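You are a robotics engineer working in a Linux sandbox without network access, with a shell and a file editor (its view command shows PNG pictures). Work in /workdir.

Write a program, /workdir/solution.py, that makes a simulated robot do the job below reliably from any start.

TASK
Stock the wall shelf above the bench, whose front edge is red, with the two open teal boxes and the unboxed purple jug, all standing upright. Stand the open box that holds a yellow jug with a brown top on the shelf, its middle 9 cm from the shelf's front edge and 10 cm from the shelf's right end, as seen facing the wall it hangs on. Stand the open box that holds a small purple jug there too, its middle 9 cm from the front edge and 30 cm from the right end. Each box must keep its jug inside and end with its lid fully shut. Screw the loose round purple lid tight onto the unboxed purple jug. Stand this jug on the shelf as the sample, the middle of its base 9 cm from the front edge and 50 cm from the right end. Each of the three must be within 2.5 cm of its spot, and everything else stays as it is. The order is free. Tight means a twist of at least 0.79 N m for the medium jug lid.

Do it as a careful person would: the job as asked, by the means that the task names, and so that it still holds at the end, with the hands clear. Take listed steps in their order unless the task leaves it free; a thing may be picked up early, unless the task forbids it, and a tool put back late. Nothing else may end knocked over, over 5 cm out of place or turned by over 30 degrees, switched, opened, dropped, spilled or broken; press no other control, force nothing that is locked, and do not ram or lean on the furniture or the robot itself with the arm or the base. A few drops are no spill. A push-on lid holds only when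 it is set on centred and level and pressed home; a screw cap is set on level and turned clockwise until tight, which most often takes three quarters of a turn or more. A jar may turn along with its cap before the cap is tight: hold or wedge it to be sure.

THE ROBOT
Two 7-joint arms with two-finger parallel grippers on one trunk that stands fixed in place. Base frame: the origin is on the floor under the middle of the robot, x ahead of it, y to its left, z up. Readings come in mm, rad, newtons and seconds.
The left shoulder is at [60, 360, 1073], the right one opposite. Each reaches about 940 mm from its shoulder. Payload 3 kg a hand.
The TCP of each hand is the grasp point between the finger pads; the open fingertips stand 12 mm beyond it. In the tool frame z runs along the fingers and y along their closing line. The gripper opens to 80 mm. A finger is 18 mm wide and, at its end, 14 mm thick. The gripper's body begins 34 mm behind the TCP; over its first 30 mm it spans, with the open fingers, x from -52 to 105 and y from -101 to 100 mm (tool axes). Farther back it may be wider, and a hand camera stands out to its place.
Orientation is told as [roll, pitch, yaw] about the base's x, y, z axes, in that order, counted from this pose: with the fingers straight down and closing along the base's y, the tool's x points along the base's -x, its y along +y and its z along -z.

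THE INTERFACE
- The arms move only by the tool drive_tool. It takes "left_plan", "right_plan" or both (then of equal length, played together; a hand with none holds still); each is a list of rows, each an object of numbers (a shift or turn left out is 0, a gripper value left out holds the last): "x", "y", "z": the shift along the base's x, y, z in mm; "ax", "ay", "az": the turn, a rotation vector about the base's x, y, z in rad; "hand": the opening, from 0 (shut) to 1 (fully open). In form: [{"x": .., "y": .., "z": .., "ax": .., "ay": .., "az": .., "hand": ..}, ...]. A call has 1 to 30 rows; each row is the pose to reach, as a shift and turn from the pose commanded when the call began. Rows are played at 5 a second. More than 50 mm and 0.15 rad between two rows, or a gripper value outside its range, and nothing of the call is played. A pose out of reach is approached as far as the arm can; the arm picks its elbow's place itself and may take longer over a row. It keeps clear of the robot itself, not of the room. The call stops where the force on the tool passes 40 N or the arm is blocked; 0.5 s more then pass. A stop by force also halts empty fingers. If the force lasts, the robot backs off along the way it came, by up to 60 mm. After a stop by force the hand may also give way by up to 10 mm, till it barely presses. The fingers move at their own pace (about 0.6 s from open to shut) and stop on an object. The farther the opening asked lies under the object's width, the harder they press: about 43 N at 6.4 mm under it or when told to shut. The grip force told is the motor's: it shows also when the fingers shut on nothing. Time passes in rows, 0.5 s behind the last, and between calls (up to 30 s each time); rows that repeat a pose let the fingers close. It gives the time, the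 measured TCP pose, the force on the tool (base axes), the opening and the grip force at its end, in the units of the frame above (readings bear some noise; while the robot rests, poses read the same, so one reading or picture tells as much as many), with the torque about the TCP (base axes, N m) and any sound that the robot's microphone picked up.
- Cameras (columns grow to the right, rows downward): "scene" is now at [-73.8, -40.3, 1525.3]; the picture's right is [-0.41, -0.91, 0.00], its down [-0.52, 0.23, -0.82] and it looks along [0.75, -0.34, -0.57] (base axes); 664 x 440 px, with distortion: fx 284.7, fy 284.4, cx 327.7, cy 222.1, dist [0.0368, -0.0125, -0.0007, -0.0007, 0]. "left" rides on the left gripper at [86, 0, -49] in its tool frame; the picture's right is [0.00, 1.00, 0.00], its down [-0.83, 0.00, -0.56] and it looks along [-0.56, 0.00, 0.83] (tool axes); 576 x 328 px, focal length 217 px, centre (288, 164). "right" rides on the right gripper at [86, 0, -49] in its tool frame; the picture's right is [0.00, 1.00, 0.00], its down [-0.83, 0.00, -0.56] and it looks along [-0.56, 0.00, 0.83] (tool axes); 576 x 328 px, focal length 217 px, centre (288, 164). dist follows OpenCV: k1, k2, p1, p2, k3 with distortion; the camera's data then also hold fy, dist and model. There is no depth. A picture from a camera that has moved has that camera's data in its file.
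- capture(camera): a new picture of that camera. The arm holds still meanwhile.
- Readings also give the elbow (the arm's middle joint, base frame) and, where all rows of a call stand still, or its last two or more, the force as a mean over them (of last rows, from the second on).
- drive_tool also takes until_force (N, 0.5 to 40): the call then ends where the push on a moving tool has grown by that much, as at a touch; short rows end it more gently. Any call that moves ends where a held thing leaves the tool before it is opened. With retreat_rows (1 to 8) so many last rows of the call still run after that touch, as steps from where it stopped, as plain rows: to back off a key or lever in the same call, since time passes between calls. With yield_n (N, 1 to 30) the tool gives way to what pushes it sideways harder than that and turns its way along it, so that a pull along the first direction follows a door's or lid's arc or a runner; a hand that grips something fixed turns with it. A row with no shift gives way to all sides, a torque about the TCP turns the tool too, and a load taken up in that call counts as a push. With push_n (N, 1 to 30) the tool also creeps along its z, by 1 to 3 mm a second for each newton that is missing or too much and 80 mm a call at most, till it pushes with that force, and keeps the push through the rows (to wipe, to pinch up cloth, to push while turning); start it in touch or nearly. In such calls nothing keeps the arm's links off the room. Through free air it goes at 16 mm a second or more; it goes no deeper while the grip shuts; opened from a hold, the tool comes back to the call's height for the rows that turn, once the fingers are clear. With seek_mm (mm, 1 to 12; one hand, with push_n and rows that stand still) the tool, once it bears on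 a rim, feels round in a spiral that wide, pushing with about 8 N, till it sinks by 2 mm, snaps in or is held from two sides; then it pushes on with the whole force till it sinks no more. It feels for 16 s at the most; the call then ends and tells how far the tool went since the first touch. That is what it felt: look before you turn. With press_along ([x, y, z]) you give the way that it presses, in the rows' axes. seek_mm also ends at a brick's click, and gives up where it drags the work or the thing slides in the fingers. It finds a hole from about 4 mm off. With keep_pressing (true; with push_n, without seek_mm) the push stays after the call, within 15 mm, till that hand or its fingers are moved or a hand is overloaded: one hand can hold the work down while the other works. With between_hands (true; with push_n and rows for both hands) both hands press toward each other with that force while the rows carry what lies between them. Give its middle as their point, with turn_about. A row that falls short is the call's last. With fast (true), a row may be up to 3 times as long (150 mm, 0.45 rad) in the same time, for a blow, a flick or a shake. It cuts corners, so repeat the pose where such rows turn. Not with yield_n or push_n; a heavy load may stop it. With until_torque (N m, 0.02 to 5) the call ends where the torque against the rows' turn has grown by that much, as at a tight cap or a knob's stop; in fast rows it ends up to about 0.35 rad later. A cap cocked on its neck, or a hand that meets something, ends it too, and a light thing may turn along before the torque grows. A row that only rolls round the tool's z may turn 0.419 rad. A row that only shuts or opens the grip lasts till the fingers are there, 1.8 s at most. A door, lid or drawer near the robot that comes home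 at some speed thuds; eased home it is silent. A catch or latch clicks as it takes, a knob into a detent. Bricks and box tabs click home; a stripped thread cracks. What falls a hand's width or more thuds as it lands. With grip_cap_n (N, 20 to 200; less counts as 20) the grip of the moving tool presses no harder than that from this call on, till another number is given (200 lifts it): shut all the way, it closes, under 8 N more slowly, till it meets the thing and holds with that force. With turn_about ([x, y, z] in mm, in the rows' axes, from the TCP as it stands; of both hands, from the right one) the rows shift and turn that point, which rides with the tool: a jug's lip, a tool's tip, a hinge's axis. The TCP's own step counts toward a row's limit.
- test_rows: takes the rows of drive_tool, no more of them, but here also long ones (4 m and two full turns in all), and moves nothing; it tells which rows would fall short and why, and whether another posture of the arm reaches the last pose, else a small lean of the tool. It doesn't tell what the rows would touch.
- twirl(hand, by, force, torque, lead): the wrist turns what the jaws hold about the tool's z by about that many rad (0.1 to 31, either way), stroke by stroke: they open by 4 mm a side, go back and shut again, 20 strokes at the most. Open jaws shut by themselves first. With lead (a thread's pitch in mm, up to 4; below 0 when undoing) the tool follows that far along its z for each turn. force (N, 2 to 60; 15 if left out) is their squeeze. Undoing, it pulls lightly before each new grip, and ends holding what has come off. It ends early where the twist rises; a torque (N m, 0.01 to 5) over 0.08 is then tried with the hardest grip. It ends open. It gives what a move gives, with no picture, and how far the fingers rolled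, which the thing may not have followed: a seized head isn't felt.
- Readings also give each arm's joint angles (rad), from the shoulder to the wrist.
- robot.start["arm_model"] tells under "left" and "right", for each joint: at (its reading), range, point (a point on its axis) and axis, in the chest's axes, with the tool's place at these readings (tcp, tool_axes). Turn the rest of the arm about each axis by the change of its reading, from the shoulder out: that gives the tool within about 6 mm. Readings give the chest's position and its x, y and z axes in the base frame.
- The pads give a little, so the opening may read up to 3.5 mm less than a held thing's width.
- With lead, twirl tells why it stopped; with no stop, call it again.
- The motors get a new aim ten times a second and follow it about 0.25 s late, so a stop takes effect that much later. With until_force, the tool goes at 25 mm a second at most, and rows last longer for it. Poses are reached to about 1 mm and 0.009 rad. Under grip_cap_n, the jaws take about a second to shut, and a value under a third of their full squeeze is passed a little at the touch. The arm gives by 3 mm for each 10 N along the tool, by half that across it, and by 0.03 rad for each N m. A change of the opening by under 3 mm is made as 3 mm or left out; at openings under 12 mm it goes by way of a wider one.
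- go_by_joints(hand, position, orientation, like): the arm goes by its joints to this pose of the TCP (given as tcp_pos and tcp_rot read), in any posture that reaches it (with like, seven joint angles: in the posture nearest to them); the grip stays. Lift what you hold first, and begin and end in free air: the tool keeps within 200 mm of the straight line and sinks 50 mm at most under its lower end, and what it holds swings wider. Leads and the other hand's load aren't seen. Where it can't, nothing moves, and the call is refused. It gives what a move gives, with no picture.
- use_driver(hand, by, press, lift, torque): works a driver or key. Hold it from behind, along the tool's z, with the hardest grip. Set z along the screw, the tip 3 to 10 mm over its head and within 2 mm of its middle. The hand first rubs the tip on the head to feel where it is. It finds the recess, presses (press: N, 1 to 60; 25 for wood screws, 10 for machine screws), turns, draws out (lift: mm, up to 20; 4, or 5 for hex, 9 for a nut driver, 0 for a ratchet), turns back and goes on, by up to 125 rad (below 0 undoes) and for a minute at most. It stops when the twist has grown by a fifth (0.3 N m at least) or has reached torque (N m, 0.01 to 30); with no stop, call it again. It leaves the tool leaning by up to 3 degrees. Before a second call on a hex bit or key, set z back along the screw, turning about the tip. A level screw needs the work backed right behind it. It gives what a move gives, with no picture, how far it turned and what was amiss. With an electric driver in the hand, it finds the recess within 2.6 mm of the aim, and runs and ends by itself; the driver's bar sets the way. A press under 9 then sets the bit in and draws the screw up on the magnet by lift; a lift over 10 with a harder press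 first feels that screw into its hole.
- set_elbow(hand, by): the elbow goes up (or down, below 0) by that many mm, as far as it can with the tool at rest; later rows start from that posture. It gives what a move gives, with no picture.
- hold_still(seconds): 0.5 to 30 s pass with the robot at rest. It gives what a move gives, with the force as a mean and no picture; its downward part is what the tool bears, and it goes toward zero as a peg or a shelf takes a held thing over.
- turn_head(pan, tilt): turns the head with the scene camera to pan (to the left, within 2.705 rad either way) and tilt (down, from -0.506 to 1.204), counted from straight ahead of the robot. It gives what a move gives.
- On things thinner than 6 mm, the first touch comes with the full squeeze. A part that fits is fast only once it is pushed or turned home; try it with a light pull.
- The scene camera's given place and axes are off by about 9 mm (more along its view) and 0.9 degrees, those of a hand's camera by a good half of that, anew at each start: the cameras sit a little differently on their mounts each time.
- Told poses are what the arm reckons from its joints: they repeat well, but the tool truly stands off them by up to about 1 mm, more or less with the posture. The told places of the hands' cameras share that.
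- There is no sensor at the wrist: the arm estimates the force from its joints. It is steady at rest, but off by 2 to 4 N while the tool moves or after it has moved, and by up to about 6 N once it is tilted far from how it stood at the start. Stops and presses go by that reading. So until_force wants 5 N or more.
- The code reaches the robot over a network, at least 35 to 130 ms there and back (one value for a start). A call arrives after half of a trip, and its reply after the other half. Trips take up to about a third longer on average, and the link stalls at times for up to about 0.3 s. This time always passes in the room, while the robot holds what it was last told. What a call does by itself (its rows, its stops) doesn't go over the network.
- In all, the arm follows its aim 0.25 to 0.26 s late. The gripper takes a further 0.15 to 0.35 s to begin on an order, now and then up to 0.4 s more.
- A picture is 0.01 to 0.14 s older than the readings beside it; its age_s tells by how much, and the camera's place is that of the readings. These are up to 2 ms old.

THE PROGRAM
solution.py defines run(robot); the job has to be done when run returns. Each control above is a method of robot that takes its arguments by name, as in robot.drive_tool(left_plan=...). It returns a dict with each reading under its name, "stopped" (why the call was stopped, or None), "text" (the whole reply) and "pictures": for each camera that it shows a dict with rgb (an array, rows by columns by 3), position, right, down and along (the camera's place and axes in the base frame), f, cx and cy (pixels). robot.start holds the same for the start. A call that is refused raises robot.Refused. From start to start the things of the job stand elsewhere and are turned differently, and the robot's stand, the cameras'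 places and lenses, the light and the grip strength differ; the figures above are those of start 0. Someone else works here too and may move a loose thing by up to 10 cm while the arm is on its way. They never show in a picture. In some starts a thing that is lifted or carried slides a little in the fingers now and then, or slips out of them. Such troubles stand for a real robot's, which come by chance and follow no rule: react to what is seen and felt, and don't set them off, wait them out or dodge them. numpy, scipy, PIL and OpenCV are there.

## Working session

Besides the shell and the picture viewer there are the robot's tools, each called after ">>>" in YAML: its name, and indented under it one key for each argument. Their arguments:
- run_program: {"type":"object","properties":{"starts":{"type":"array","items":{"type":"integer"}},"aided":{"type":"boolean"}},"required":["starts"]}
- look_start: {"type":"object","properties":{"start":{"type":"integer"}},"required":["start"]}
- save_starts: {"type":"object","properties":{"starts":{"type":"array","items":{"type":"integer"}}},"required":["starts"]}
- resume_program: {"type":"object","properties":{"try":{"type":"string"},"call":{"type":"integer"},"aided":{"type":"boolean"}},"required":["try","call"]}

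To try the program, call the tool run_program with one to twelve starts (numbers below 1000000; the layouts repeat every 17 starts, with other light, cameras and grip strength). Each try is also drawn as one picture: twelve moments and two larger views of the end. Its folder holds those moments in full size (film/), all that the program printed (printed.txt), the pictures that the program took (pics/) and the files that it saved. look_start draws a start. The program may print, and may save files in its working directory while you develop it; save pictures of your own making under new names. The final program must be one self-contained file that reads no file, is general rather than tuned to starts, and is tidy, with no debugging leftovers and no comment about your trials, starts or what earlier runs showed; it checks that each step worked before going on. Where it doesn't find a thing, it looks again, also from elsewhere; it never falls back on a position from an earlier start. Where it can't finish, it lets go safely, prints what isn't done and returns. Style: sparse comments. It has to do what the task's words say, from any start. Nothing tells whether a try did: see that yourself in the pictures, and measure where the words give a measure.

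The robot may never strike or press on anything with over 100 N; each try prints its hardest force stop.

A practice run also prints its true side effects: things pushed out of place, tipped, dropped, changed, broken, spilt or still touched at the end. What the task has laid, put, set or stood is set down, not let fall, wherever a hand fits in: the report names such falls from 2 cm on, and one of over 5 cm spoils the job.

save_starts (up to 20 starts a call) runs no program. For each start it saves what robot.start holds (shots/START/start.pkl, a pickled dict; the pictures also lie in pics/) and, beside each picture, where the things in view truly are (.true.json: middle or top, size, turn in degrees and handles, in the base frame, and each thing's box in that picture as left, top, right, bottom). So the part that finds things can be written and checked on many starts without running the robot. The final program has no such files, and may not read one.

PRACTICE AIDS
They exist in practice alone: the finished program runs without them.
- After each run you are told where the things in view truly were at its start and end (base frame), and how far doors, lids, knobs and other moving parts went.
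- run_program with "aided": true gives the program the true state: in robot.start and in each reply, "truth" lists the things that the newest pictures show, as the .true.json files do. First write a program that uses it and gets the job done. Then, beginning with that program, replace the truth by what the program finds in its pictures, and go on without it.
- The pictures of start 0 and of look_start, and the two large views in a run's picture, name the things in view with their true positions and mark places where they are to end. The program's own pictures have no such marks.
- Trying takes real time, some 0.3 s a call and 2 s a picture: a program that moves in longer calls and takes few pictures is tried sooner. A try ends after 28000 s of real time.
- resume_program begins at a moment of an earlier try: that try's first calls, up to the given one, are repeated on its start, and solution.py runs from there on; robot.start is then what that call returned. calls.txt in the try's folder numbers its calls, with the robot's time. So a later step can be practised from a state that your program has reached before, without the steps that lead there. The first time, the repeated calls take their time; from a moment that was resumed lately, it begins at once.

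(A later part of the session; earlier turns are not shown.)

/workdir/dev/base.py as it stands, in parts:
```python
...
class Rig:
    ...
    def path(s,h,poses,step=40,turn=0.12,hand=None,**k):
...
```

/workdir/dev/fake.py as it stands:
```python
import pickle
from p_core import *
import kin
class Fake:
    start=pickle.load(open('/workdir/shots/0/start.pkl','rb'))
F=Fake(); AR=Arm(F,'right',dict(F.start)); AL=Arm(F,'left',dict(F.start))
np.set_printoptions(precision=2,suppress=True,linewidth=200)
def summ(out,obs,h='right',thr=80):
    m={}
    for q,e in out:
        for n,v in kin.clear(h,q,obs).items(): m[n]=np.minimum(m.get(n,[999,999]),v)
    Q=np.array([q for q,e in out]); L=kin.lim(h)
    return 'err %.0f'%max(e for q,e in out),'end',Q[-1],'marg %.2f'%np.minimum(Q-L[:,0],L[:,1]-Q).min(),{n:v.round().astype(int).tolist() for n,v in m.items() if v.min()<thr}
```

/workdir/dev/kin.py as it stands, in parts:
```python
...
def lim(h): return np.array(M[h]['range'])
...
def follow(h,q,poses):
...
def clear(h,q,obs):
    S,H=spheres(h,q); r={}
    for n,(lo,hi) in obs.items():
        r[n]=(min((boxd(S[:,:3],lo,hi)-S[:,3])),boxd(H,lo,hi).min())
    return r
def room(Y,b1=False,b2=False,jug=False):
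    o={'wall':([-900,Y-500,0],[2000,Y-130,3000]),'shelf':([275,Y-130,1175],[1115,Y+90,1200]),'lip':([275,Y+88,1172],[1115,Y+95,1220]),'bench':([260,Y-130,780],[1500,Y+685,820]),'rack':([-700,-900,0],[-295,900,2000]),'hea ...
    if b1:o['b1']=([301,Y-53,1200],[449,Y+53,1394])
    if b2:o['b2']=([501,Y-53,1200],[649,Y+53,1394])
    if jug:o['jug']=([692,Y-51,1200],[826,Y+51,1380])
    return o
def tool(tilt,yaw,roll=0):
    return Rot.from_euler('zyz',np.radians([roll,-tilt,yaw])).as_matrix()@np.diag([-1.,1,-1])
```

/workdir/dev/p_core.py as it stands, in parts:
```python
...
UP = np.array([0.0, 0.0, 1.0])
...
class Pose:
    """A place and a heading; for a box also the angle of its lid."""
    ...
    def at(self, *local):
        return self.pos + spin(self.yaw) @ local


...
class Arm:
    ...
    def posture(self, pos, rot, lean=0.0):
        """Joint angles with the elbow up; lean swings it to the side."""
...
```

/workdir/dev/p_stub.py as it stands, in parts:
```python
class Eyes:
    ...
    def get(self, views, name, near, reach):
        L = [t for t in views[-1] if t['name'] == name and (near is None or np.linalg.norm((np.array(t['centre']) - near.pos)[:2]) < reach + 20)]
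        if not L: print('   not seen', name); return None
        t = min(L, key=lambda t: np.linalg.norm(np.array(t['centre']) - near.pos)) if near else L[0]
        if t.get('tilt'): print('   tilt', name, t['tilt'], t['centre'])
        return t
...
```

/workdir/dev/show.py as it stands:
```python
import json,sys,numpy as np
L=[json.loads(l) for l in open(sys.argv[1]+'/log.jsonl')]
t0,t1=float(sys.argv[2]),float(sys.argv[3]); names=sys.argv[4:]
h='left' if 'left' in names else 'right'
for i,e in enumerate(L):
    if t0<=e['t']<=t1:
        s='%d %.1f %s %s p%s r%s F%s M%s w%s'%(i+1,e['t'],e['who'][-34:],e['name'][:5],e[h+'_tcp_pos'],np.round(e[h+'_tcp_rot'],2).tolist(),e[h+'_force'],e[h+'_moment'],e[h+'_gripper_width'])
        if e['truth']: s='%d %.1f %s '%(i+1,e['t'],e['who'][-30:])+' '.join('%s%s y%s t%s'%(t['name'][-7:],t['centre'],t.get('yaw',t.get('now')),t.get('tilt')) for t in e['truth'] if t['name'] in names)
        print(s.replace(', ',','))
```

>>> run_program:
  starts: [1,3,4,5,6,7,8,9]
  aided: true

```text
start 1: the program ran to its end; ended at 296 s after 187 calls; force stops 0; side effects: none; picture: runs/013_start1/film.png
truly, at the start (base frame, mm): small jug box middle [680.0, -200.0, 916.0], turned 180.0 degrees; display shelf top [695.0, -555.0, 1200.0], turned 90.0 degrees; small jug box lid middle [680.0, -288.0, 1053.0], turned to 133.7 degrees (shut 0.0, open 170.0); small jug box middle [420.0, -200.0, 916.0], turned 180.0 degrees; small jug box lid middle [420.0, -288.0, 1053.0], turned to 133.7 degrees (shut 0.0, open 170.0); medium vacuum jug middle [588.0, -20.0, 907.0], turned -180.0 degrees
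truly, at the end (base frame, mm): small jug box middle [575.0, -530.0, 1296.0], turned 180.0 degrees; display shelf top [695.0, -555.0, 1200.0], turned 90.0 degrees; small jug box lid middle [575.0, -528.0, 1391.0], turned to -0.0 degrees (shut 0.0, open 170.0); small jug box middle [375.0, -529.0, 1296.0], turned 180.0 degrees; small jug box lid middle [375.0, -528.0, 1391.0], turned to -0.0 degrees (shut 0.0, open 170.0); medium vacuum jug middle [775.0, -519.0, 1287.0], turned 92.0 degrees; small jug lid middle [391.0, -529.0, 1348.0], turned 180.0 degrees; small vacuum jug middle [374.0, -529.0, 1278.0], turned 180.0 degrees; small jug lid middle [591.0, -530.0, 1348.0], turned 180.0 degrees; small vacuum jug middle [574.0, -530.0, 1278.0], turned 180.0 degrees
truly, parts that move: small jug box lid turns from 0 (shut) to 170 (open) degrees: 133.7 at the start, 133.3 to 133.7 on the way, 133.3 at the end; small jug box lid turns from 0 (shut) to 170 (open) degrees: 133.7 at the start, 133.3 to 133.7 on the way, 133.3 at the end; shopping basket right handle turns from 90 (shut) to -12 (open) degrees: 90 at the start, 90 to 90 on the way, 90 at the end; small jug box lid turns from 0 (shut) to 170 (open) degrees: 133.2 at the start, 133.2 to 133.2 on the way, 133.2 at the end; small jug box lid turns from 0 (shut) to 170 (open) degrees: 132.9 at the start, 132.9 to 132.9 on the way, 132.9 at the end; small jug box lid turns from 0 (shut) to 170 (open) degrees: 132.7 at the start, 98.5 to 132.7 on the way, 98.5 at the end; small jug box lid turns from 0 (shut) to 170 (open) degrees: 98.5 at the start, 98.5 to 98.5 on the way, 98.5 at the end; small jug box lid turns from 0 (shut) to 170 (open) degrees: 98.5 at the start, 11.8 to 98.5 on the way, 11.8 at the end
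   not seen medium jug lid
touch [0.02767771 0.53508193 7.9       ]
   ! 83.4 cap_jug>screw_cap ['the right tool went since the first touch: [-0.1, -1.6, -8.2]', 'stopped in row 3 (right hand): it sank and bears again, or is held from two sides; the commanded pose is now t']
stopped in row 3 (right hand): it sank and bears again, or is held from two sides; the commanded pose is now the measured one [ 0.12767771 -0.96491807 -0.5       ]
twists [0.54, 0.63, 0.69, 0.79, 0.95, 0.97, 1.13, 1.0, 1.13, 1.21] 23.5 [-9.4 -5.6 16.3]
jug down [-0.14254387 -0.32072931 -0.9       ]
box down [ 0.2 -0.1 -0.8]
lid -0.0
box down [-0.2  1.   0.4]
lid -0.0

start 3: the program crashed; ended at 67 s after 50 calls; force stops 0; side effects: none; picture: runs/013_start3/film.png
truly, at the start (base frame, mm): small jug box middle [680.0, -300.0, 916.0], turned -180.0 degrees; display shelf top [695.0, -655.0, 1200.0], turned 90.0 degrees; small jug box lid middle [680.0, -388.0, 1053.0], turned to 133.7 degrees (shut 0.0, open 170.0); small jug box middle [420.0, -300.0, 916.0], turned -180.0 degrees; small jug box lid middle [420.0, -388.0, 1053.0], turned to 133.7 degrees (shut 0.0, open 170.0); medium vacuum jug middle [611.0, -143.0, 907.0], turned -180.0 degrees
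truly, at the end (base frame, mm): small jug box middle [680.0, -300.0, 916.0], turned -180.0 degrees; small jug box lid middle [680.0, -388.0, 1053.0], turned to 133.7 degrees (shut 0.0, open 170.0); small jug box middle [420.0, -300.0, 916.0], turned -180.0 degrees; small jug box lid middle [420.0, -388.0, 1053.0], turned to 133.7 degrees (shut 0.0, open 170.0); medium vacuum jug middle [635.0, -71.0, 907.0], turned 110.0 degrees; medium jug lid middle [414.0, -95.0, 828.0], turned 85.0 degrees; small jug lid middle [436.0, -300.0, 968.0], turned -180.0 degrees; small vacuum jug middle [419.0, -300.0, 898.0], turned -180.0 degrees; small jug lid middle [696.0, -300.0, 968.0], turned -180.0 degrees; small vacuum jug middle [679.0, -300.0, 898.0], turned -180.0 degrees
truly, parts that move: small jug box lid turns from 0 (shut) to 170 (open) degrees: 133.7 at the start, 133.7 to 133.7 on the way, 133.7 at the end; small jug box lid turns from 0 (shut) to 170 (open) degrees: 133.7 at the start, 133.7 to 133.7 on the way, 133.7 at the end; shopping basket right handle turns from 90 (shut) to -12 (open) degrees: 90 at the start, 90 to 90 on the way, 90 at the end
   not seen medium jug lid
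   ! 66.7 cap_jug>pick_cap>carry>move>drive ['stopped in row 5 (right hand): the held thing left the tool; the commanded pose is now the measured one']
Traceback (most recent call last):
  File "solution.py", line 556, in run
    job.cap_jug()
    ~~~~~~~~~~~^^
  File "solution.py", line 450, in cap_jug
    self.pick_cap()
    ~~~~~~~~~~~~~^^
  File "solution.py", line 384, in pick_cap
    self.carry((arm.pos + UP * 270, None))
    ~~~~~~~~~~^^^^^^^^^^^^^^^^^^^^^^^^^^^^
  File "solution.py", line 307, in carry
    self.right.move(*poses, **{"step": 22, **options})
    ~~~~~~~~~~~~~~~^^^^^^^^^^^^^^^^^^^^^^^^^^^^^^^^^^^
  File "solution.py", line 171, in move
    raise Failed(f"the {self.side} arm was stopped: {stopped}")
<run_path>.Failed: the right arm was stopped: stopped in row 5 (right hand): the held thing left the tool; the commanded pose is now the measured one

start 4: the program crashed; ended at 65 s after 50 calls; force stops 0; side effects: none; picture: runs/013_start4/film.png
truly, at the start (base frame, mm): small jug box middle [680.0, -350.0, 916.0], turned 180.0 degrees; display shelf top [695.0, -705.0, 1200.0], turned 90.0 degrees; small jug box lid middle [680.0, -438.0, 1053.0], turned to 133.7 degrees (shut 0.0, open 170.0); small jug box middle [420.0, -350.0, 916.0], turned 180.0 degrees; small jug box lid middle [420.0, -438.0, 1053.0], turned to 133.7 degrees (shut 0.0, open 170.0); medium vacuum jug middle [622.0, -178.0, 907.0], turned -180.0 degrees
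truly, at the end (base frame, mm): small jug box middle [680.0, -350.0, 916.0], turned 180.0 degrees; small jug box lid middle [680.0, -438.0, 1053.0], turned to 133.7 degrees (shut 0.0, open 170.0); small jug box middle [420.0, -350.0, 916.0], turned 180.0 degrees; small jug box lid middle [420.0, -438.0, 1053.0], turned to 133.7 degrees (shut 0.0, open 170.0); medium vacuum jug middle [635.0, -108.0, 907.0], turned 110.0 degrees; medium jug lid middle [419.0, -152.0, 828.0], turned 85.0 degrees; small jug lid middle [435.0, -350.0, 968.0], turned 180.0 degrees; small vacuum jug middle [419.0, -350.0, 898.0], turned 180.0 degrees; small jug lid middle [695.0, -350.0, 968.0], turned 180.0 degrees; small vacuum jug middle [679.0, -350.0, 898.0], turned 180.0 degrees
truly, parts that move: small jug box lid turns from 0 (shut) to 170 (open) degrees: 133.7 at the start, 133.7 to 133.7 on the way, 133.7 at the end; small jug box lid turns from 0 (shut) to 170 (open) degrees: 133.7 at the start, 133.7 to 133.7 on the way, 133.7 at the end; shopping basket right handle turns from 90 (shut) to -12 (open) degrees: 90 at the start, 90 to 90 on the way, 90 at the end
   not seen medium jug lid
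   ! 65.1 cap_jug>pick_cap>carry>move>drive ['heard: thud', 'stopped in row 10 (right hand): the held thing left the tool; the commanded pose is now the measured one']
Traceback (most recent call last):
  File "solution.py", line 556, in run
    job.cap_jug()
    ~~~~~~~~~~~^^
  File "solution.py", line 450, in cap_jug
    self.pick_cap()
    ~~~~~~~~~~~~~^^
  File "solution.py", line 384, in pick_cap
    self.carry((arm.pos + UP * 270, None))
    ~~~~~~~~~~^^^^^^^^^^^^^^^^^^^^^^^^^^^^
  File "solution.py", line 307, in carry
    self.right.move(*poses, **{"step": 22, **options})
    ~~~~~~~~~~~~~~~^^^^^^^^^^^^^^^^^^^^^^^^^^^^^^^^^^^
  File "solution.py", line 171, in move
    raise Failed(f"the {self.side} arm was stopped: {stopped}")
<run_path>.Failed: the right arm was stopped: stopped in row 10 (right hand): the held thing left the tool; the commanded pose is now the measured one

start 5: the program ran to its end; ended at 279 s after 181 calls; force stops 0; side effects: none; picture: runs/013_start5/film.png
truly, at the start (base frame, mm): small jug box middle [680.0, -250.0, 916.0], turned 180.0 degrees; display shelf top [695.0, -605.0, 1200.0], turned 90.0 degrees; small jug box lid middle [680.0, -338.0, 1053.0], turned to 133.7 degrees (shut 0.0, open 170.0); small jug box middle [420.0, -250.0, 916.0], turned 180.0 degrees; small jug box lid middle [420.0, -338.0, 1053.0], turned to 133.7 degrees (shut 0.0, open 170.0); medium vacuum jug middle [626.0, -116.0, 907.0], turned -180.0 degrees
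truly, at the end (base frame, mm): small jug box middle [575.0, -580.0, 1296.0], turned -180.0 degrees; display shelf top [695.0, -605.0, 1200.0], turned 90.0 degrees; small jug box lid middle [575.0, -579.0, 1391.0], turned to -0.0 degrees (shut 0.0, open 170.0); small jug box middle [374.0, -579.0, 1296.0], turned 179.0 degrees; small jug box lid middle [374.0, -578.0, 1391.0], turned to -0.0 degrees (shut 0.0, open 170.0); medium vacuum jug middle [774.0, -570.0, 1287.0], turned 92.0 degrees; small jug lid middle [390.0, -580.0, 1348.0], turned 179.0 degrees; small vacuum jug middle [373.0, -579.0, 1278.0], turned 179.0 degrees; small jug lid middle [591.0, -580.0, 1348.0], turned -180.0 degrees; small vacuum jug middle [575.0, -580.0, 1278.0], turned -180.0 degrees
truly, parts that move: small jug box lid turns from 0 (shut) to 170 (open) degrees: 133.7 at the start, 133.7 to 133.7 on the way, 133.7 at the end; small jug box lid turns from 0 (shut) to 170 (open) degrees: 133.7 at the start, 133.7 to 133.7 on the way, 133.7 at the end; shopping basket right handle turns from 90 (shut) to -12 (open) degrees: 90 at the start, 90 to 90 on the way, 90 at the end; small jug box lid turns from 0 (shut) to 170 (open) degrees: 133.1 at the start, 133.1 to 133.1 on the way, 133.1 at the end; small jug box lid turns from 0 (shut) to 170 (open) degrees: 133 at the start, 133 to 133 on the way, 133 at the end; small jug box lid turns from 0 (shut) to 170 (open) degrees: 133 at the start, 133 to 133 on the way, 133 at the end; small jug box lid turns from 0 (shut) to 170 (open) degrees: 132.7 at the start, 132.7 to 132.7 on the way, 132.7 at the end; small jug box lid turns from 0 (shut) to 170 (open) degrees: 132.5 at the start, 132.5 to 132.5 on the way, 132.5 at the end
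   not seen medium jug lid
touch [-0.07232229 -0.06491807 -0.6       ]
twists [0.5, 0.71, 0.77, 1.06, 1.01, 1.04, 1.24] 36.6 [-7.1 -3.3 16.3]
jug down [-0.64254387 -0.52072931 -0.1       ]
box down [ 0.2  0.6 -0.6]
lid -0.0
box down [-0.1  0.7  0.3]
lid -0.0

start 6: the program ran to its end; ended at 318 s after 194 calls; force stops 0; side effects: none; picture: runs/013_start6/film.png
truly, at the start (base frame, mm): small jug box middle [680.0, -300.0, 916.0], turned -180.0 degrees; display shelf top [695.0, -655.0, 1200.0], turned 90.0 degrees; small jug box lid middle [680.0, -388.0, 1053.0], turned to 133.7 degrees (shut 0.0, open 170.0); small jug box middle [420.0, -300.0, 916.0], turned -180.0 degrees; small jug box lid middle [420.0, -388.0, 1053.0], turned to 133.7 degrees (shut 0.0, open 170.0); medium vacuum jug middle [649.0, -181.0, 907.0], turned -180.0 degrees
truly, at the end (base frame, mm): small jug box middle [576.0, -629.0, 1296.0], turned 180.0 degrees; display shelf top [695.0, -655.0, 1200.0], turned 90.0 degrees; small jug box lid middle [576.0, -628.0, 1391.0], turned to -0.0 degrees (shut 0.0, open 170.0); small jug box middle [375.0, -631.0, 1296.0], turned 179.0 degrees; small jug box lid middle [375.0, -630.0, 1391.0], turned to -0.0 degrees (shut 0.0, open 170.0); medium vacuum jug middle [773.0, -619.0, 1287.0], turned 94.0 degrees; small jug lid middle [390.0, -631.0, 1348.0], turned 179.0 degrees; small vacuum jug middle [374.0, -631.0, 1278.0], turned 179.0 degrees; small jug lid middle [591.0, -629.0, 1348.0], turned 180.0 degrees; small vacuum jug middle [575.0, -629.0, 1278.0], turned 180.0 degrees
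truly, parts that move: small jug box lid turns from 0 (shut) to 170 (open) degrees: 133.7 at the start, 133.2 to 133.7 on the way, 133.2 at the end; small jug box lid turns from 0 (shut) to 170 (open) degrees: 133.7 at the start, 132.9 to 133.7 on the way, 132.9 at the end; shopping basket right handle turns from 90 (shut) to -12 (open) degrees: 90 at the start, 90 to 90 on the way, 90 at the end; small jug box lid turns from 0 (shut) to 170 (open) degrees: 133.1 at the start, 133.1 to 133.1 on the way, 133.1 at the end; small jug box lid turns from 0 (shut) to 170 (open) degrees: 132.8 at the start, 132.8 to 132.8 on the way, 132.8 at the end; small jug box lid turns from 0 (shut) to 170 (open) degrees: 132.6 at the start, 132.6 to 132.6 on the way, 132.6 at the end; small jug box lid turns from 0 (shut) to 170 (open) degrees: 99.2 at the start, 99.2 to 99.2 on the way, 99.2 at the end; small jug box lid turns from 0 (shut) to 170 (open) degrees: 99.2 at the start, 99.2 to 99.2 on the way, 99.2 at the end
   not seen medium jug lid
   MOVED 32.7 jug [ 665. -181.  820.] [52. 36.  0.] 0.0 hands at [  1.   0. 227.] [-235.  581.  430.]
   MOVED 36.6 jug [ 717. -145.  820.] [26. 17.  0.] 1.0 hands at [ -0.   0. 226.] [-287.  545.  430.]
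touch [-0.27232229 -0.06491807  8.4       ]
   ! 104.7 cap_jug>screw_cap ['the right tool went since the first touch: [0.2, 0.5, 0.1]']
head pan, tilt: [-0.599, 0.567] [0.42767771 0.33508193 0.6       ]
twists [0.69, 0.79, 0.85, 0.97, 1.09, 1.16, 1.08, 1.06, 0.97, 1.08, 1.22] 30.8 [-15.7  -7.4  16.3]
jug down [ 0.25745613 -0.52072931 -0.7       ]
box down [-0.1  1.  -0.8]
lid -0.0
box down [ 0.1  0.  -0.6]
lid -0.0

start 7: the program ran to its end; ended at 286 s after 181 calls; force stops 0; side effects: none; picture: runs/013_start7/film.png
truly, at the start (base frame, mm): small jug box middle [680.0, -200.0, 916.0], turned 180.0 degrees; display shelf top [695.0, -555.0, 1200.0], turned 90.0 degrees; small jug box lid middle [680.0, -288.0, 1053.0], turned to 133.7 degrees (shut 0.0, open 170.0); small jug box middle [420.0, -200.0, 916.0], turned 180.0 degrees; small jug box lid middle [420.0, -288.0, 1053.0], turned to 133.7 degrees (shut 0.0, open 170.0); medium vacuum jug middle [653.0, -50.0, 907.0], turned -180.0 degrees
truly, at the end (base frame, mm): small jug box middle [575.0, -532.0, 1296.0], turned 179.0 degrees; display shelf top [695.0, -555.0, 1200.0], turned 90.0 degrees; small jug box lid middle [575.0, -530.0, 1391.0], turned to -0.0 degrees (shut 0.0, open 170.0); small jug box middle [376.0, -530.0, 1296.0], turned 180.0 degrees; small jug box lid middle [376.0, -529.0, 1391.0], turned to -0.0 degrees (shut 0.0, open 170.0); medium vacuum jug middle [774.0, -519.0, 1287.0], turned 92.0 degrees; small jug lid middle [391.0, -530.0, 1348.0], turned 180.0 degrees; small vacuum jug middle [375.0, -530.0, 1278.0], turned 180.0 degrees; small jug lid middle [590.0, -532.0, 1348.0], turned 179.0 degrees; small vacuum jug middle [574.0, -531.0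, 1278.0], turned 179.0 degrees
truly, parts that move: small jug box lid turns from 0 (shut) to 170 (open) degrees: 133.7 at the start, 133.7 to 133.7 on the way, 133.7 at the end; small jug box lid turns from 0 (shut) to 170 (open) degrees: 133.7 at the start, 133.4 to 133.7 on the way, 133.4 at the end; shopping basket right handle turns from 90 (shut) to -12 (open) degrees: 90 at the start, 90 to 90 on the way, 90 at the end; small jug box lid turns from 0 (shut) to 170 (open) degrees: 133.2 at the start, 133.2 to 133.2 on the way, 133.2 at the end; small jug box lid turns from 0 (shut) to 170 (open) degrees: 133.2 at the start, 133.2 to 133.2 on the way, 133.2 at the end; small jug box lid turns from 0 (shut) to 170 (open) degrees: 132.9 at the start, 132.9 to 132.9 on the way, 132.9 at the end; small jug box lid turns from 0 (shut) to 170 (open) degrees: 132.7 at the start, 132.7 to 132.7 on the way, 132.7 at the end; small jug box lid turns from 0 (shut) to 170 (open) degrees: 98.8 at the start, 98.8 to 98.8 on the way, 98.8 at the end
   not seen medium jug lid
touch [ 0.02767771  0.03508193 -0.1       ]
twists [0.84, 0.84, 0.97, 1.06, 1.18, 1.31] 31.7 [-7.4 -3.8 16.8]
jug down [-0.64254387  0.37927069 -0.7       ]
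box down [-0.4 -0.2 -0.9]
lid -0.0
box down [ 0.1  0.5 -0.9]
lid -0.0

start 8: the program ran to its end; ended at 311 s after 192 calls; force stops 0; side effects: none; picture: runs/013_start8/film.png
truly, at the start (base frame, mm): small jug box middle [680.0, -250.0, 916.0], turned -180.0 degrees; display shelf top [695.0, -605.0, 1200.0], turned 90.0 degrees; small jug box lid middle [680.0, -338.0, 1053.0], turned to 133.7 degrees (shut 0.0, open 170.0); small jug box middle [420.0, -250.0, 916.0], turned -180.0 degrees; small jug box lid middle [420.0, -338.0, 1053.0], turned to 133.7 degrees (shut 0.0, open 170.0); medium vacuum jug middle [602.0, -84.0, 907.0], turned -180.0 degrees
truly, at the end (base frame, mm): small jug box middle [575.0, -580.0, 1296.0], turned 180.0 degrees; display shelf top [695.0, -605.0, 1200.0], turned 90.0 degrees; small jug box lid middle [575.0, -579.0, 1391.0], turned to -0.0 degrees (shut 0.0, open 170.0); small jug box middle [376.0, -579.0, 1296.0], turned 179.0 degrees; small jug box lid middle [376.0, -578.0, 1391.0], turned to -0.0 degrees (shut 0.0, open 170.0); medium vacuum jug middle [777.0, -570.0, 1287.0], turned 87.0 degrees; small jug lid middle [392.0, -579.0, 1348.0], turned 179.0 degrees; small vacuum jug middle [375.0, -579.0, 1278.0], turned 179.0 degrees; small jug lid middle [591.0, -581.0, 1348.0], turned 180.0 degrees; small vacuum jug middle [574.0, -581.0, 1278.0], turned 180.0 degrees
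truly, parts that move: small jug box lid turns from 0 (shut) to 170 (open) degrees: 133.7 at the start, 133.3 to 133.7 on the way, 133.3 at the end; small jug box lid turns from 0 (shut) to 170 (open) degrees: 133.7 at the start, 133.7 to 133.7 on the way, 133.7 at the end; shopping basket right handle turns from 90 (shut) to -12 (open) degrees: 90 at the start, 90 to 90 on the way, 90 at the end; small jug box lid turns from 0 (shut) to 170 (open) degrees: 133.2 at the start, 133.2 to 133.2 on the way, 133.2 at the end; small jug box lid turns from 0 (shut) to 170 (open) degrees: 133 at the start, 133 to 133 on the way, 133 at the end; small jug box lid turns from 0 (shut) to 170 (open) degrees: 132.8 at the start, 132.8 to 132.8 on the way, 132.8 at the end; small jug box lid turns from 0 (shut) to 170 (open) degrees: 98.5 at the start, 98.5 to 98.5 on the way, 98.5 at the end; small jug box lid turns from 0 (shut) to 170 (open) degrees: 98.5 at the start, 98.5 to 98.5 on the way, 98.5 at the end
   not seen medium jug lid
touch [-0.04110472  0.35481322  9.1       ]
   ! 90.7 cap_jug>screw_cap ['the right tool went since the first touch: [0.0, -0.4, -6.7]', 'stopped in row 3 (right hand): it sank and bears again, or is held from two sides; the commanded pose is now t']
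stopped in row 3 (right hand): it sank and bears again, or is held from two sides; the commanded pose is now the measured one [ 0.25889528 -0.04518678  2.2       ]
twists [0.78, 0.81, 0.97, 0.97, 1.13, 1.23] 38.0 [-9.6 -3.4 15. ]
jug down [-0.44254387 -0.32072931  0.        ]
box down [-0.6  0.9 -0.8]
lid -0.0
box down [-0.3  1.   0. ]
lid -0.0

start 9: the program ran to its end; ended at 295 s after 183 calls; force stops 0; side effects: none; picture: runs/013_start9/film.png
truly, at the start (base frame, mm): small jug box middle [680.0, -300.0, 916.0], turned 180.0 degrees; display shelf top [695.0, -655.0, 1200.0], turned 90.0 degrees; small jug box lid middle [680.0, -388.0, 1053.0], turned to 133.7 degrees (shut 0.0, open 170.0); small jug box middle [420.0, -300.0, 916.0], turned 180.0 degrees; small jug box lid middle [420.0, -388.0, 1053.0], turned to 133.7 degrees (shut 0.0, open 170.0); medium vacuum jug middle [600.0, -178.0, 907.0], turned -180.0 degrees
truly, at the end (base frame, mm): small jug box middle [575.0, -630.0, 1296.0], turned 180.0 degrees; display shelf top [695.0, -655.0, 1200.0], turned 90.0 degrees; small jug box lid middle [575.0, -629.0, 1391.0], turned to -0.0 degrees (shut 0.0, open 170.0); small jug box middle [375.0, -630.0, 1296.0], turned 180.0 degrees; small jug box lid middle [376.0, -629.0, 1391.0], turned to -0.0 degrees (shut 0.0, open 170.0); medium vacuum jug middle [774.0, -620.0, 1287.0], turned 94.0 degrees; small jug lid middle [391.0, -630.0, 1348.0], turned 180.0 degrees; small vacuum jug middle [375.0, -630.0, 1278.0], turned 180.0 degrees; small jug lid middle [590.0, -630.0, 1348.0], turned 180.0 degrees; small vacuum jug middle [574.0, -630.0, 1278.0], turned 180.0 degrees
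truly, parts that move: small jug box lid turns from 0 (shut) to 170 (open) degrees: 133.7 at the start, 133.6 to 133.7 on the way, 133.6 at the end; small jug box lid turns from 0 (shut) to 170 (open) degrees: 133.7 at the start, 132.9 to 133.7 on the way, 132.9 at the end; shopping basket right handle turns from 90 (shut) to -12 (open) degrees: 90 at the start, 90 to 90 on the way, 90 at the end; small jug box lid turns from 0 (shut) to 170 (open) degrees: 133.5 at the start, 133.5 to 133.5 on the way, 133.5 at the end; small jug box lid turns from 0 (shut) to 170 (open) degrees: 133.2 at the start, 133.2 to 133.2 on the way, 133.2 at the end; small jug box lid turns from 0 (shut) to 170 (open) degrees: 133 at the start, 133 to 133 on the way, 133 at the end; small jug box lid turns from 0 (shut) to 170 (open) degrees: 99 at the start, 99 to 99 on the way, 99 at the end; small jug box lid turns from 0 (shut) to 170 (open) degrees: 99 at the start, 99 to 99 on the way, 99 at the end
   not seen medium jug lid
touch [-0.17232229 -0.06491807 13.5       ]
   ! 90.6 cap_jug>screw_cap ['the right tool went since the first touch: [-1.9, -1.5, -8.1]', 'stopped in row 3 (right hand): it sank and bears again, or is held from two sides; the commanded pose is now t']
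stopped in row 3 (right hand): it sank and bears again, or is held from two sides; the commanded pose is now the measured one [-1.87232229 -1.46491807  5.        ]
twists [0.58, 0.84, 0.94, 0.95, 1.05, 1.25] 41.7 [-7.1 -4.4 14.7]
jug down [-0.34254387 -0.32072931  0.1       ]
box down [-0.1  0.4 -0.9]
lid -0.0
box down [ 0.  -0.1 -0.5]
lid -0.0
```

```bash
cd /workdir; cat > dev/slides.py <<'E'
import json,sys,numpy as np
for d in sys.argv[1:]:
    L=[json.loads(l) for l in open(d+'/log.jsonl')]; out=[]; last={}
    for e in L:
        w=e['right_gripper_width']
        if e['truth'] and e['camera']=='right' and (1<w<6 or 58<w<74):
            name='small jug box' if w<6 else 'medium vacuum jug' if (w<66 or 'shelve_jug' in e['who']) else 'medium jug lid'
            T=[t for t in e['truth'] if t['name']==name]
            if not T: continue
            p=np.array(e['right_tcp_pos']); t=min(T,key=lambda t:np.linalg.norm(t['centre']-p)); r=np.array(t['centre'])-p
            key=(round(np.hypot(*r[:2])/3),round(r[2]/3),t.get('tilt'))
            if last.get(name)!=key: out.append('%s@%d %s t%s'%(name[-3:],e['t'],r.round().astype(int).tolist(),t.get('tilt')))
            last[name]=key
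    print(d[5:],' | '.join(out).replace(', ',','))
E
python3 dev/slides.py runs/012_* runs/013_*; python3 dev/show.py runs/013_start3 62 70 'medium jug lid';python3 dev/show.py runs/013_start4 60 70 'medium jug lid'
cat > dev/clr.py <<'E'
import json,sys,numpy as np
sys.path.insert(0,'/workdir/dev')
import kin
best={}
for d in sys.argv[1:]:
    L=[json.loads(l) for l in open(d+'/log.jsonl')]
    Y=[t['top'][1]+20 for e in L if e['truth'] for t in e['truth'] if t['name']=='display shelf'][0]
    obs=kin.room(Y); obs.pop('trunk')
    for h in ('right','left'):
        prev=None
        for e in L:
            q=np.array(e[h+'_joint angles'])
            if prev is not None and np.abs(q-prev).max()>0.02:
                for s in ((.25,.5,.75,1) if e['name']=='go_by_joints' else (1,)):
                    for n,v in kin.clear(h,prev+(q-prev)*s,obs).items():
                        k=(h,n,e['who'].split('>')[0]+'>'+e['who'].split('>')[1])
                        if v[0]<best.get(k,(70,))[0]: best[k]=(round(v[0]),d[5:],e['t'],e['who'][-30:])
                m=np.minimum(q-kin.lim(h)[:,0],kin.lim(h)[:,1]-q); k=(h,'joint%d'%(m.argmin()+1),e['who'].split('>')[0])
                if m.min()<best.get(k,(0.14,))[0]: best[k]=(round(m.min(),2),d[5:],e['t'],e['who'][-30:])
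            prev=q
for k in sorted(best): print(*k,*best[k])
E
cd dev; python3 clr.py ../runs/012_* ../runs/013_* | cut -c1-150
```

```text
012_start0 lid@64 [0,-1,-5] t0 | jug@153 [-2,14,-88] t0 | jug@154 [-2,14,-89] t0 | box@184 [-8,-52,-75] t0 | box@185 [-8,-50,-76] t1 | box@190 [-8,-51,-76] t0 | box@199 [-9,-51,-76] t1 | box@240 [-8,-51,-76] t0 | box@241 [-9,-50,-75] t1 | box@255 [-8,-51,-75] t0
012_start2 lid@68 [0,0,-6] t0 | jug@165 [-2,15,-87] t0 | box@197 [-8,-51,-76] t0 | box@199 [-8,-49,-78] t1 | box@254 [-7,-51,-76] t0 | box@256 [-7,-50,-88] t1 | box@262 [-8,-50,-88] t0
013_start1 lid@57 [0,1,-6] t0 | jug@160 [-1,14,-87] t0 | box@193 [-8,-51,-76] t0 | box@194 [-8,-50,-76] t1 | box@251 [-8,-51,-77] t0 | box@252 [-8,-50,-78] t1 | box@257 [-8,-51,-76] t0 | box@266 [-8,-50,-77] t1
013_start3 lid@64 [0,0,-6] t0
013_start4 lid@62 [0,0,-6] t0
013_start5 lid@57 [0,0,-6] t0 | jug@146 [-2,14,-88] t0 | jug@153 [2,13,-88] t1 | box@177 [-8,-50,-76] t0 | box@178 [-8,-50,-76] t1 | box@184 [-7,-51,-76] t0 | box@193 [-7,-50,-76] t0 | box@235 [-9,-50,-78] t1 | box@240 [-9,-52,-77] t0 | box@249 [-9,-50,-77] t1
013_start6 lid@65 [1,0,-6] t0 | lid@84 [0,0,-7] t1 | jug@181 [-3,15,-87] t0 | box@214 [-7,-51,-76] t0 | box@215 [-7,-50,-77] t1 | box@220 [-8,-51,-76] t0 | box@229 [-7,-50,-77] t1 | box@272 [-8,-52,-75] t0 | box@273 [-8,-50,-77] t1 | box@279 [-8,-51,-76] t1
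013_start7 lid@60 [0,0,-6] t0 | jug@150 [-2,14,-88] t0 | box@183 [-8,-51,-75] t0 | box@184 [-8,-50,-77] t1 | box@189 [-7,-51,-76] t0 | box@241 [-8,-50,-77] t1 | box@246 [-7,-51,-76] t0 | box@255 [-7,-51,-76] t1
013_start8 lid@64 [0,0,-6] t0 | lid@73 [-1,0,-7] t1 | lid@78 [-1,-1,-7] t0 | jug@176 [0,14,-87] t0 | box@209 [-8,-51,-76] t0 | box@210 [-8,-50,-76] t1 | box@215 [-7,-51,-75] t0 | box@224 [-7,-50,-76] t1 | box@266 [-7,-51,-75] t0 | box@267 [-8,-50,-77] t1
013_start9 lid@64 [0,-1,-6] t0 | lid@73 [2,0,-11] t0 | lid@82 [2,0,-11] t0 | jug@157 [-3,15,-87] t0 | jug@158 [-2,14,-88] t0 | jug@165 [1,14,-87] t1 | box@191 [-8,-51,-76] t0 | box@192 [-8,-50,-77] t1 | box@197 [-8,-50,-76] t1 | box@249 [-8,-52,-76] t0 | box@251 [-8,-50,-77] t1 | box@256 [-7,-51,-76] t1
47 63.5 cap_jug>pick_cap>take>grip drive p[420.4,-100.0,834.7] r[0.0,0.0,1.05] F[-1.8,-1.2,-1.6] M[0.01,-0.13,-0.03] w70.4
48 64.7 cap_jug>pick_cap>carry>move>drive drive p[420.9,-100.0,854.5] r[0.01,0.0,1.05] F[-2.3,-2.0,-4.7] M[0.27,-0.17,0.09] w70.4
49 64.7 cap_jug>pick_cap>look jug lid[421.0,-100.0,848.0] y90.0 t0
50 66.7 cap_jug>pick_cap>carry>move>drive drive p[420.1,-100.2,954.8] r[0.0,0.0,1.05] F[-0.6,-3.7,-1.6] M[0.59,-0.07,0.06] w0.0
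47 61.5 cap_jug>pick_cap>take>grip drive p[420.1,-150.4,834.2] r[0.0,0.0,1.05] F[-0.6,-0.3,0.7] M[0.07,-0.16,0.17] w70.4
48 62.6 cap_jug>pick_cap>carry>move>drive drive p[419.8,-150.6,854.1] r[0.0,0.0,1.05] F[-1.1,0.3,-0.5] M[-0.08,-0.18,-0.01] w70.4
49 62.6 cap_jug>pick_cap>look jug lid[420.0,-151.0,848.0] y90.0 t0
50 65.1 cap_jug>pick_cap>carry>move>drive drive p[419.5,-150.5,1042.9] r[0.0,-0.01,1.04] F[0.1,-1.3,-0.9] M[0.15,-0.09,0.08] w20.5
right head shelve_box>carry 67 ns/013_start9 251.0 shelve_box>carry>move>drive
right head shelve_box>close_in 35 ns/013_start9 241.0 helve_box>close_in>travel>jump
right head shelve_box>take 55 ns/013_start9 246.1 shelve_box>take>move>drive
right head shut_lid>drive 60 ns/013_start9 289.1 shut_lid>drive
right head shut_lid>move 34 ns/013_start8 298.1 shut_lid>move>drive
right post shut_lid>drive 18 ns/013_start1 289.6 shut_lid>drive
right post shut_lid>move -26 ns/013_start7 281.3 shut_lid>move>drive
right rack survey>travel 57 ns/013_start4 24.1 survey>travel>jump
right wall shelve_box>drive 67 ns/013_start7 254.3 shelve_box>drive
right wall shut_lid>move 55 ns/012_start0 268.8 shut_lid>move>drive
```

```bash
cd /workdir; cat > dev/turns.py <<'E'
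import json,sys,numpy as np
for d in sys.argv[1:]:
    L=[json.loads(l) for l in open(d+'/log.jsonl')]; out=[]; r0=None
    for e in L:
        if e['truth'] and any(k in e['who'] for k in ('screw_cap','seat_cap','tighten','shelve_jug')):
            g={t['name']:t for t in e['truth']}
            if 'medium jug lid' in g and 'medium vacuum jug' in g:
                c,j=g['medium jug lid'],g['medium vacuum jug']; r=c['yaw']-j['yaw']; dz=c['centre'][2]+8-j['foot_top_z'][0]
                if dz>190: r0=r; out=[]; continue
                o='%d/%d/j%d'%((r0-r)%360,dz,j['yaw'])
                if not out or out[-1]!=o: out.append(o)
    print(d[5:],*out[:6])
E
python3 dev/turns.py runs/012_* runs/013_*; python3 dev/show.py runs/013_start7 272 290 | cut -c1-90; python3 - <<'E'
import json
for e in map(json.loads,open('/workdir/runs/013_start7/log.jsonl')):
    if 262<e['t']<295 and e['name']!='capture': print(e['t'],e['right_joint angles'],e['right_elbow'])
E
```

```text
012_start0 180/181/j110 344/179/j112 352/179/j109 352/178/j109 352/179/j94
012_start2 180/181/j110 357/179/j110 11/179/j107 11/179/j92
013_start1 179/181/j110 336/179/j110 350/179/j107 350/178/j92 350/179/j92
013_start3
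013_start4
013_start5 180/180/j110 342/179/j110 351/179/j107 352/179/j107 352/180/j93 351/179/j92
013_start6 179/181/j110 344/179/j110 353/183/j109 353/179/j109 353/178/j109 353/179/j93
013_start7 180/180/j110 342/179/j110 350/179/j107 350/179/j92
013_start8 180/183/j105 0/180/j105 161/179/j106 168/179/j102 168/179/j87
013_start9 178/181/j109 343/179/j112 350/179/j109 350/180/j109 351/180/j94 350/179/j94
175 273.0 shut_lid>move>drive drive p[302.3,-619.0,1454.7] r[1.36,0.0,-2.06] F[0.2,0.4,-2.
176 276.1 shut_lid>move>drive drive p[310.5,-518.9,1425.2] r[1.36,-0.0,-2.06] F[0.8,1.3,-2
177 279.6 shut_lid>drive drive p[310.8,-514.3,1409.1] r[1.36,-0.0,-2.06] F[1.4,-0.4,1.3] M
178 281.3 shut_lid>move>drive drive p[234.6,-415.9,1502.9] r[1.36,0.01,-2.06] F[1.6,0.6,-1
179 281.3 shut_lid>look 
180 286.0 shut_lid>move>drive drive p[375.9,-291.5,1452.8] r[0.0,-0.18,0.0] F[1.0,0.1,-0.8
181 286.0 look 
263.4 [-0.319, -0.546, 0.166, 1.641, 0.113, 1.958, -0.126] [-25.0, -316.8, 1385.0]
267.7 [-1.052, -1.55, 0.099, 2.431, 0.691, 0.997, 1.138] [-87.8, -83.0, 1162.1]
269.2 [-1.014, -1.414, -0.01, 2.498, 0.7, 0.871, 0.937] [-99.0, -106.1, 1203.9]
271.3 [-0.894, -1.11, -0.056, 2.484, 0.784, 0.599, 0.731] [-97.8, -171.0, 1286.9]
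273.0 [-0.888, -1.063, 0.003, 2.475, 0.829, 0.541, 0.731] [-88.9, -177.1, 1298.9]
276.1 [-0.922, -1.342, 0.18, 2.649, 0.833, 0.581, 0.925] [-103.0, -119.9, 1224.0]
279.6 [-0.908, -1.379, 0.197, 2.7, 0.848, 0.557, 0.925] [-108.8, -118.1, 1212.9]
281.3 [-1.002, -1.546, 0.099, 2.436, 0.644, 0.972, 1.175] [-102.1, -91.0, 1162.9]
286.0 [-0.288, -0.59, 0.258, 1.62, 0.162, 1.916, 0.007] [-38.8, -309.0, 1380.0]
```

```bash
cd /workdir/dev; cat > s6.py <<'E'
from fake import *
from kin import follow,room,chain
def sh(out,obs):
    s=summ(out,obs,thr=60); s[4].pop('trunk',0); 
    return s[0],s[3],s[4]
for X,bx,tilt,leans in ((375,420,5,(-0.9,-1.2)),(575,680,11.5,(0,-.3))):
  for Y in (-535,-685):
   for lean in leans:
    by=Y+335; B=Pose([X,Y+4,1393]); G=tool(78,-28,-90); S=np.array([X+8,Y+55,1373.]); T=tool(tilt,0)
    obs=room(Y,jug=True,b2=X<400); 
    q=AR.posture(np.array([bx-20,by+10,1203.]),tool(0,0),lean)
    if q is None: print(X,Y,lean,None); continue
    out=follow('right',q,[([bx+8,by+51,1100],T),([bx+8,by+51,993],T),([bx+8,by+51,1300],T),([X+8,Y+310,1420],T),(S+UP*48,T),(S+UP*12,T),(S+[0,-69,12],T),(S,T),(S+[0,12,45],T),(S+[0,120,60],T)])
    obs2=room(Y,jug=True,b2=True,b1=X<400); obs2['lid']=([X-74,Y-70,1393],[X+74,Y-45,1500])
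    o2=follow('right',out[-1][0],[(B.at(-60,130,125),tool(45,-20,-45)),(B.at(-135,20,95),G)])
    o3=follow('right',o2[-1][0],[(B.at(-100,-88,63),G),(B.at(-73,-88,63),G),(B.at(-66,-15,62),G),(B.at(-66,19,15),G),(B.at(-66,19,45),G),(B.at(-120,50,90),G)])
    o4=follow('right',o3[-1][0],[(B.at(-60,130,125),tool(45,-20,-45)),(B.at(0,240,60),tool(10,0))])
    obs3=dict(obs2); obs3.pop('lid')
    print(X,Y,lean,'carry',*sh(out,obs),'\n   turn',*sh(o2,obs2),'\n   close',*sh(o3,room(Y)),'away',*sh(o4,obs3))
E
python3 s6.py 2>&1 | cut -c1-200
```

```text
375 -535 -0.9 carry err 0 marg 0.43 {'wall': [68, 15], 'head': [39, 344]} 
   turn err 0 marg 0.35 {'head': [22, 340], 'post': [6, 473]} 
   close err 0 marg 0.29 {'wall': [58, 21], 'head': [51, 353], 'post': [0, 482]} away err 0 marg 0.32 {'head': [25, 333], 'post': [-2, 465]}
375 -535 -1.2 carry err 0 marg 0.46 {'wall': [68, 15], 'head': [23, 344]} 
   turn err 0 marg 0.34 {'head': [17, 340], 'post': [28, 473]} 
   close err 0 marg 0.28 {'wall': [58, 21], 'head': [56, 353], 'post': [32, 482]} away err 0 marg 0.31 {'head': [16, 333], 'post': [19, 465]}
375 -685 -0.9 carry err 0 marg 0.30 {'wall': [68, 15], 'head': [23, 404]} 
   turn err 0 marg 0.73 {'head': [25, 436]} 
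   close err 0 marg 0.55 {'wall': [58, 21], 'head': [38, 469]} away err 0 marg 0.68 {'head': [22, 422]}
375 -685 -1.2 carry err 0 marg 0.32 {'wall': [68, 15], 'head': [31, 404]} 
   turn err 0 marg 0.75 {'head': [46, 436]} 
   close err 0 marg 0.56 {'wall': [58, 21]} away err 0 marg 0.68 {'head': [31, 422]}
575 -535 0 carry err 0 marg 1.05 {'wall': [68, 15]} 
   turn err 0 marg 0.21 {} 
   close err 0 marg 0.06 {'wall': [58, 21]} away err 0 marg 0.22 {}
575 -535 -0.3 carry err 0 marg 1.05 {'wall': [68, 15]} 
   turn err 0 marg 0.49 {} 
   close err 0 marg 0.41 {'wall': [58, 21], 'head': [50, 503]} away err 0 marg 0.49 {'head': [57, 490]}
575 -685 0 carry err 0 marg 0.69 {'wall': [68, 15]} 
   turn err 0 marg 0.78 {} 
   close err 0 marg 0.52 {'wall': [58, 21]} away err 0 marg 0.80 {}
575 -685 -0.3 carry err 0 marg 0.70 {'wall': [68, 15]} 
   turn err 0 marg 0.83 {} 
   close err 0 marg 0.54 {'wall': [58, 21]} away err 0 marg 0.83 {}
```

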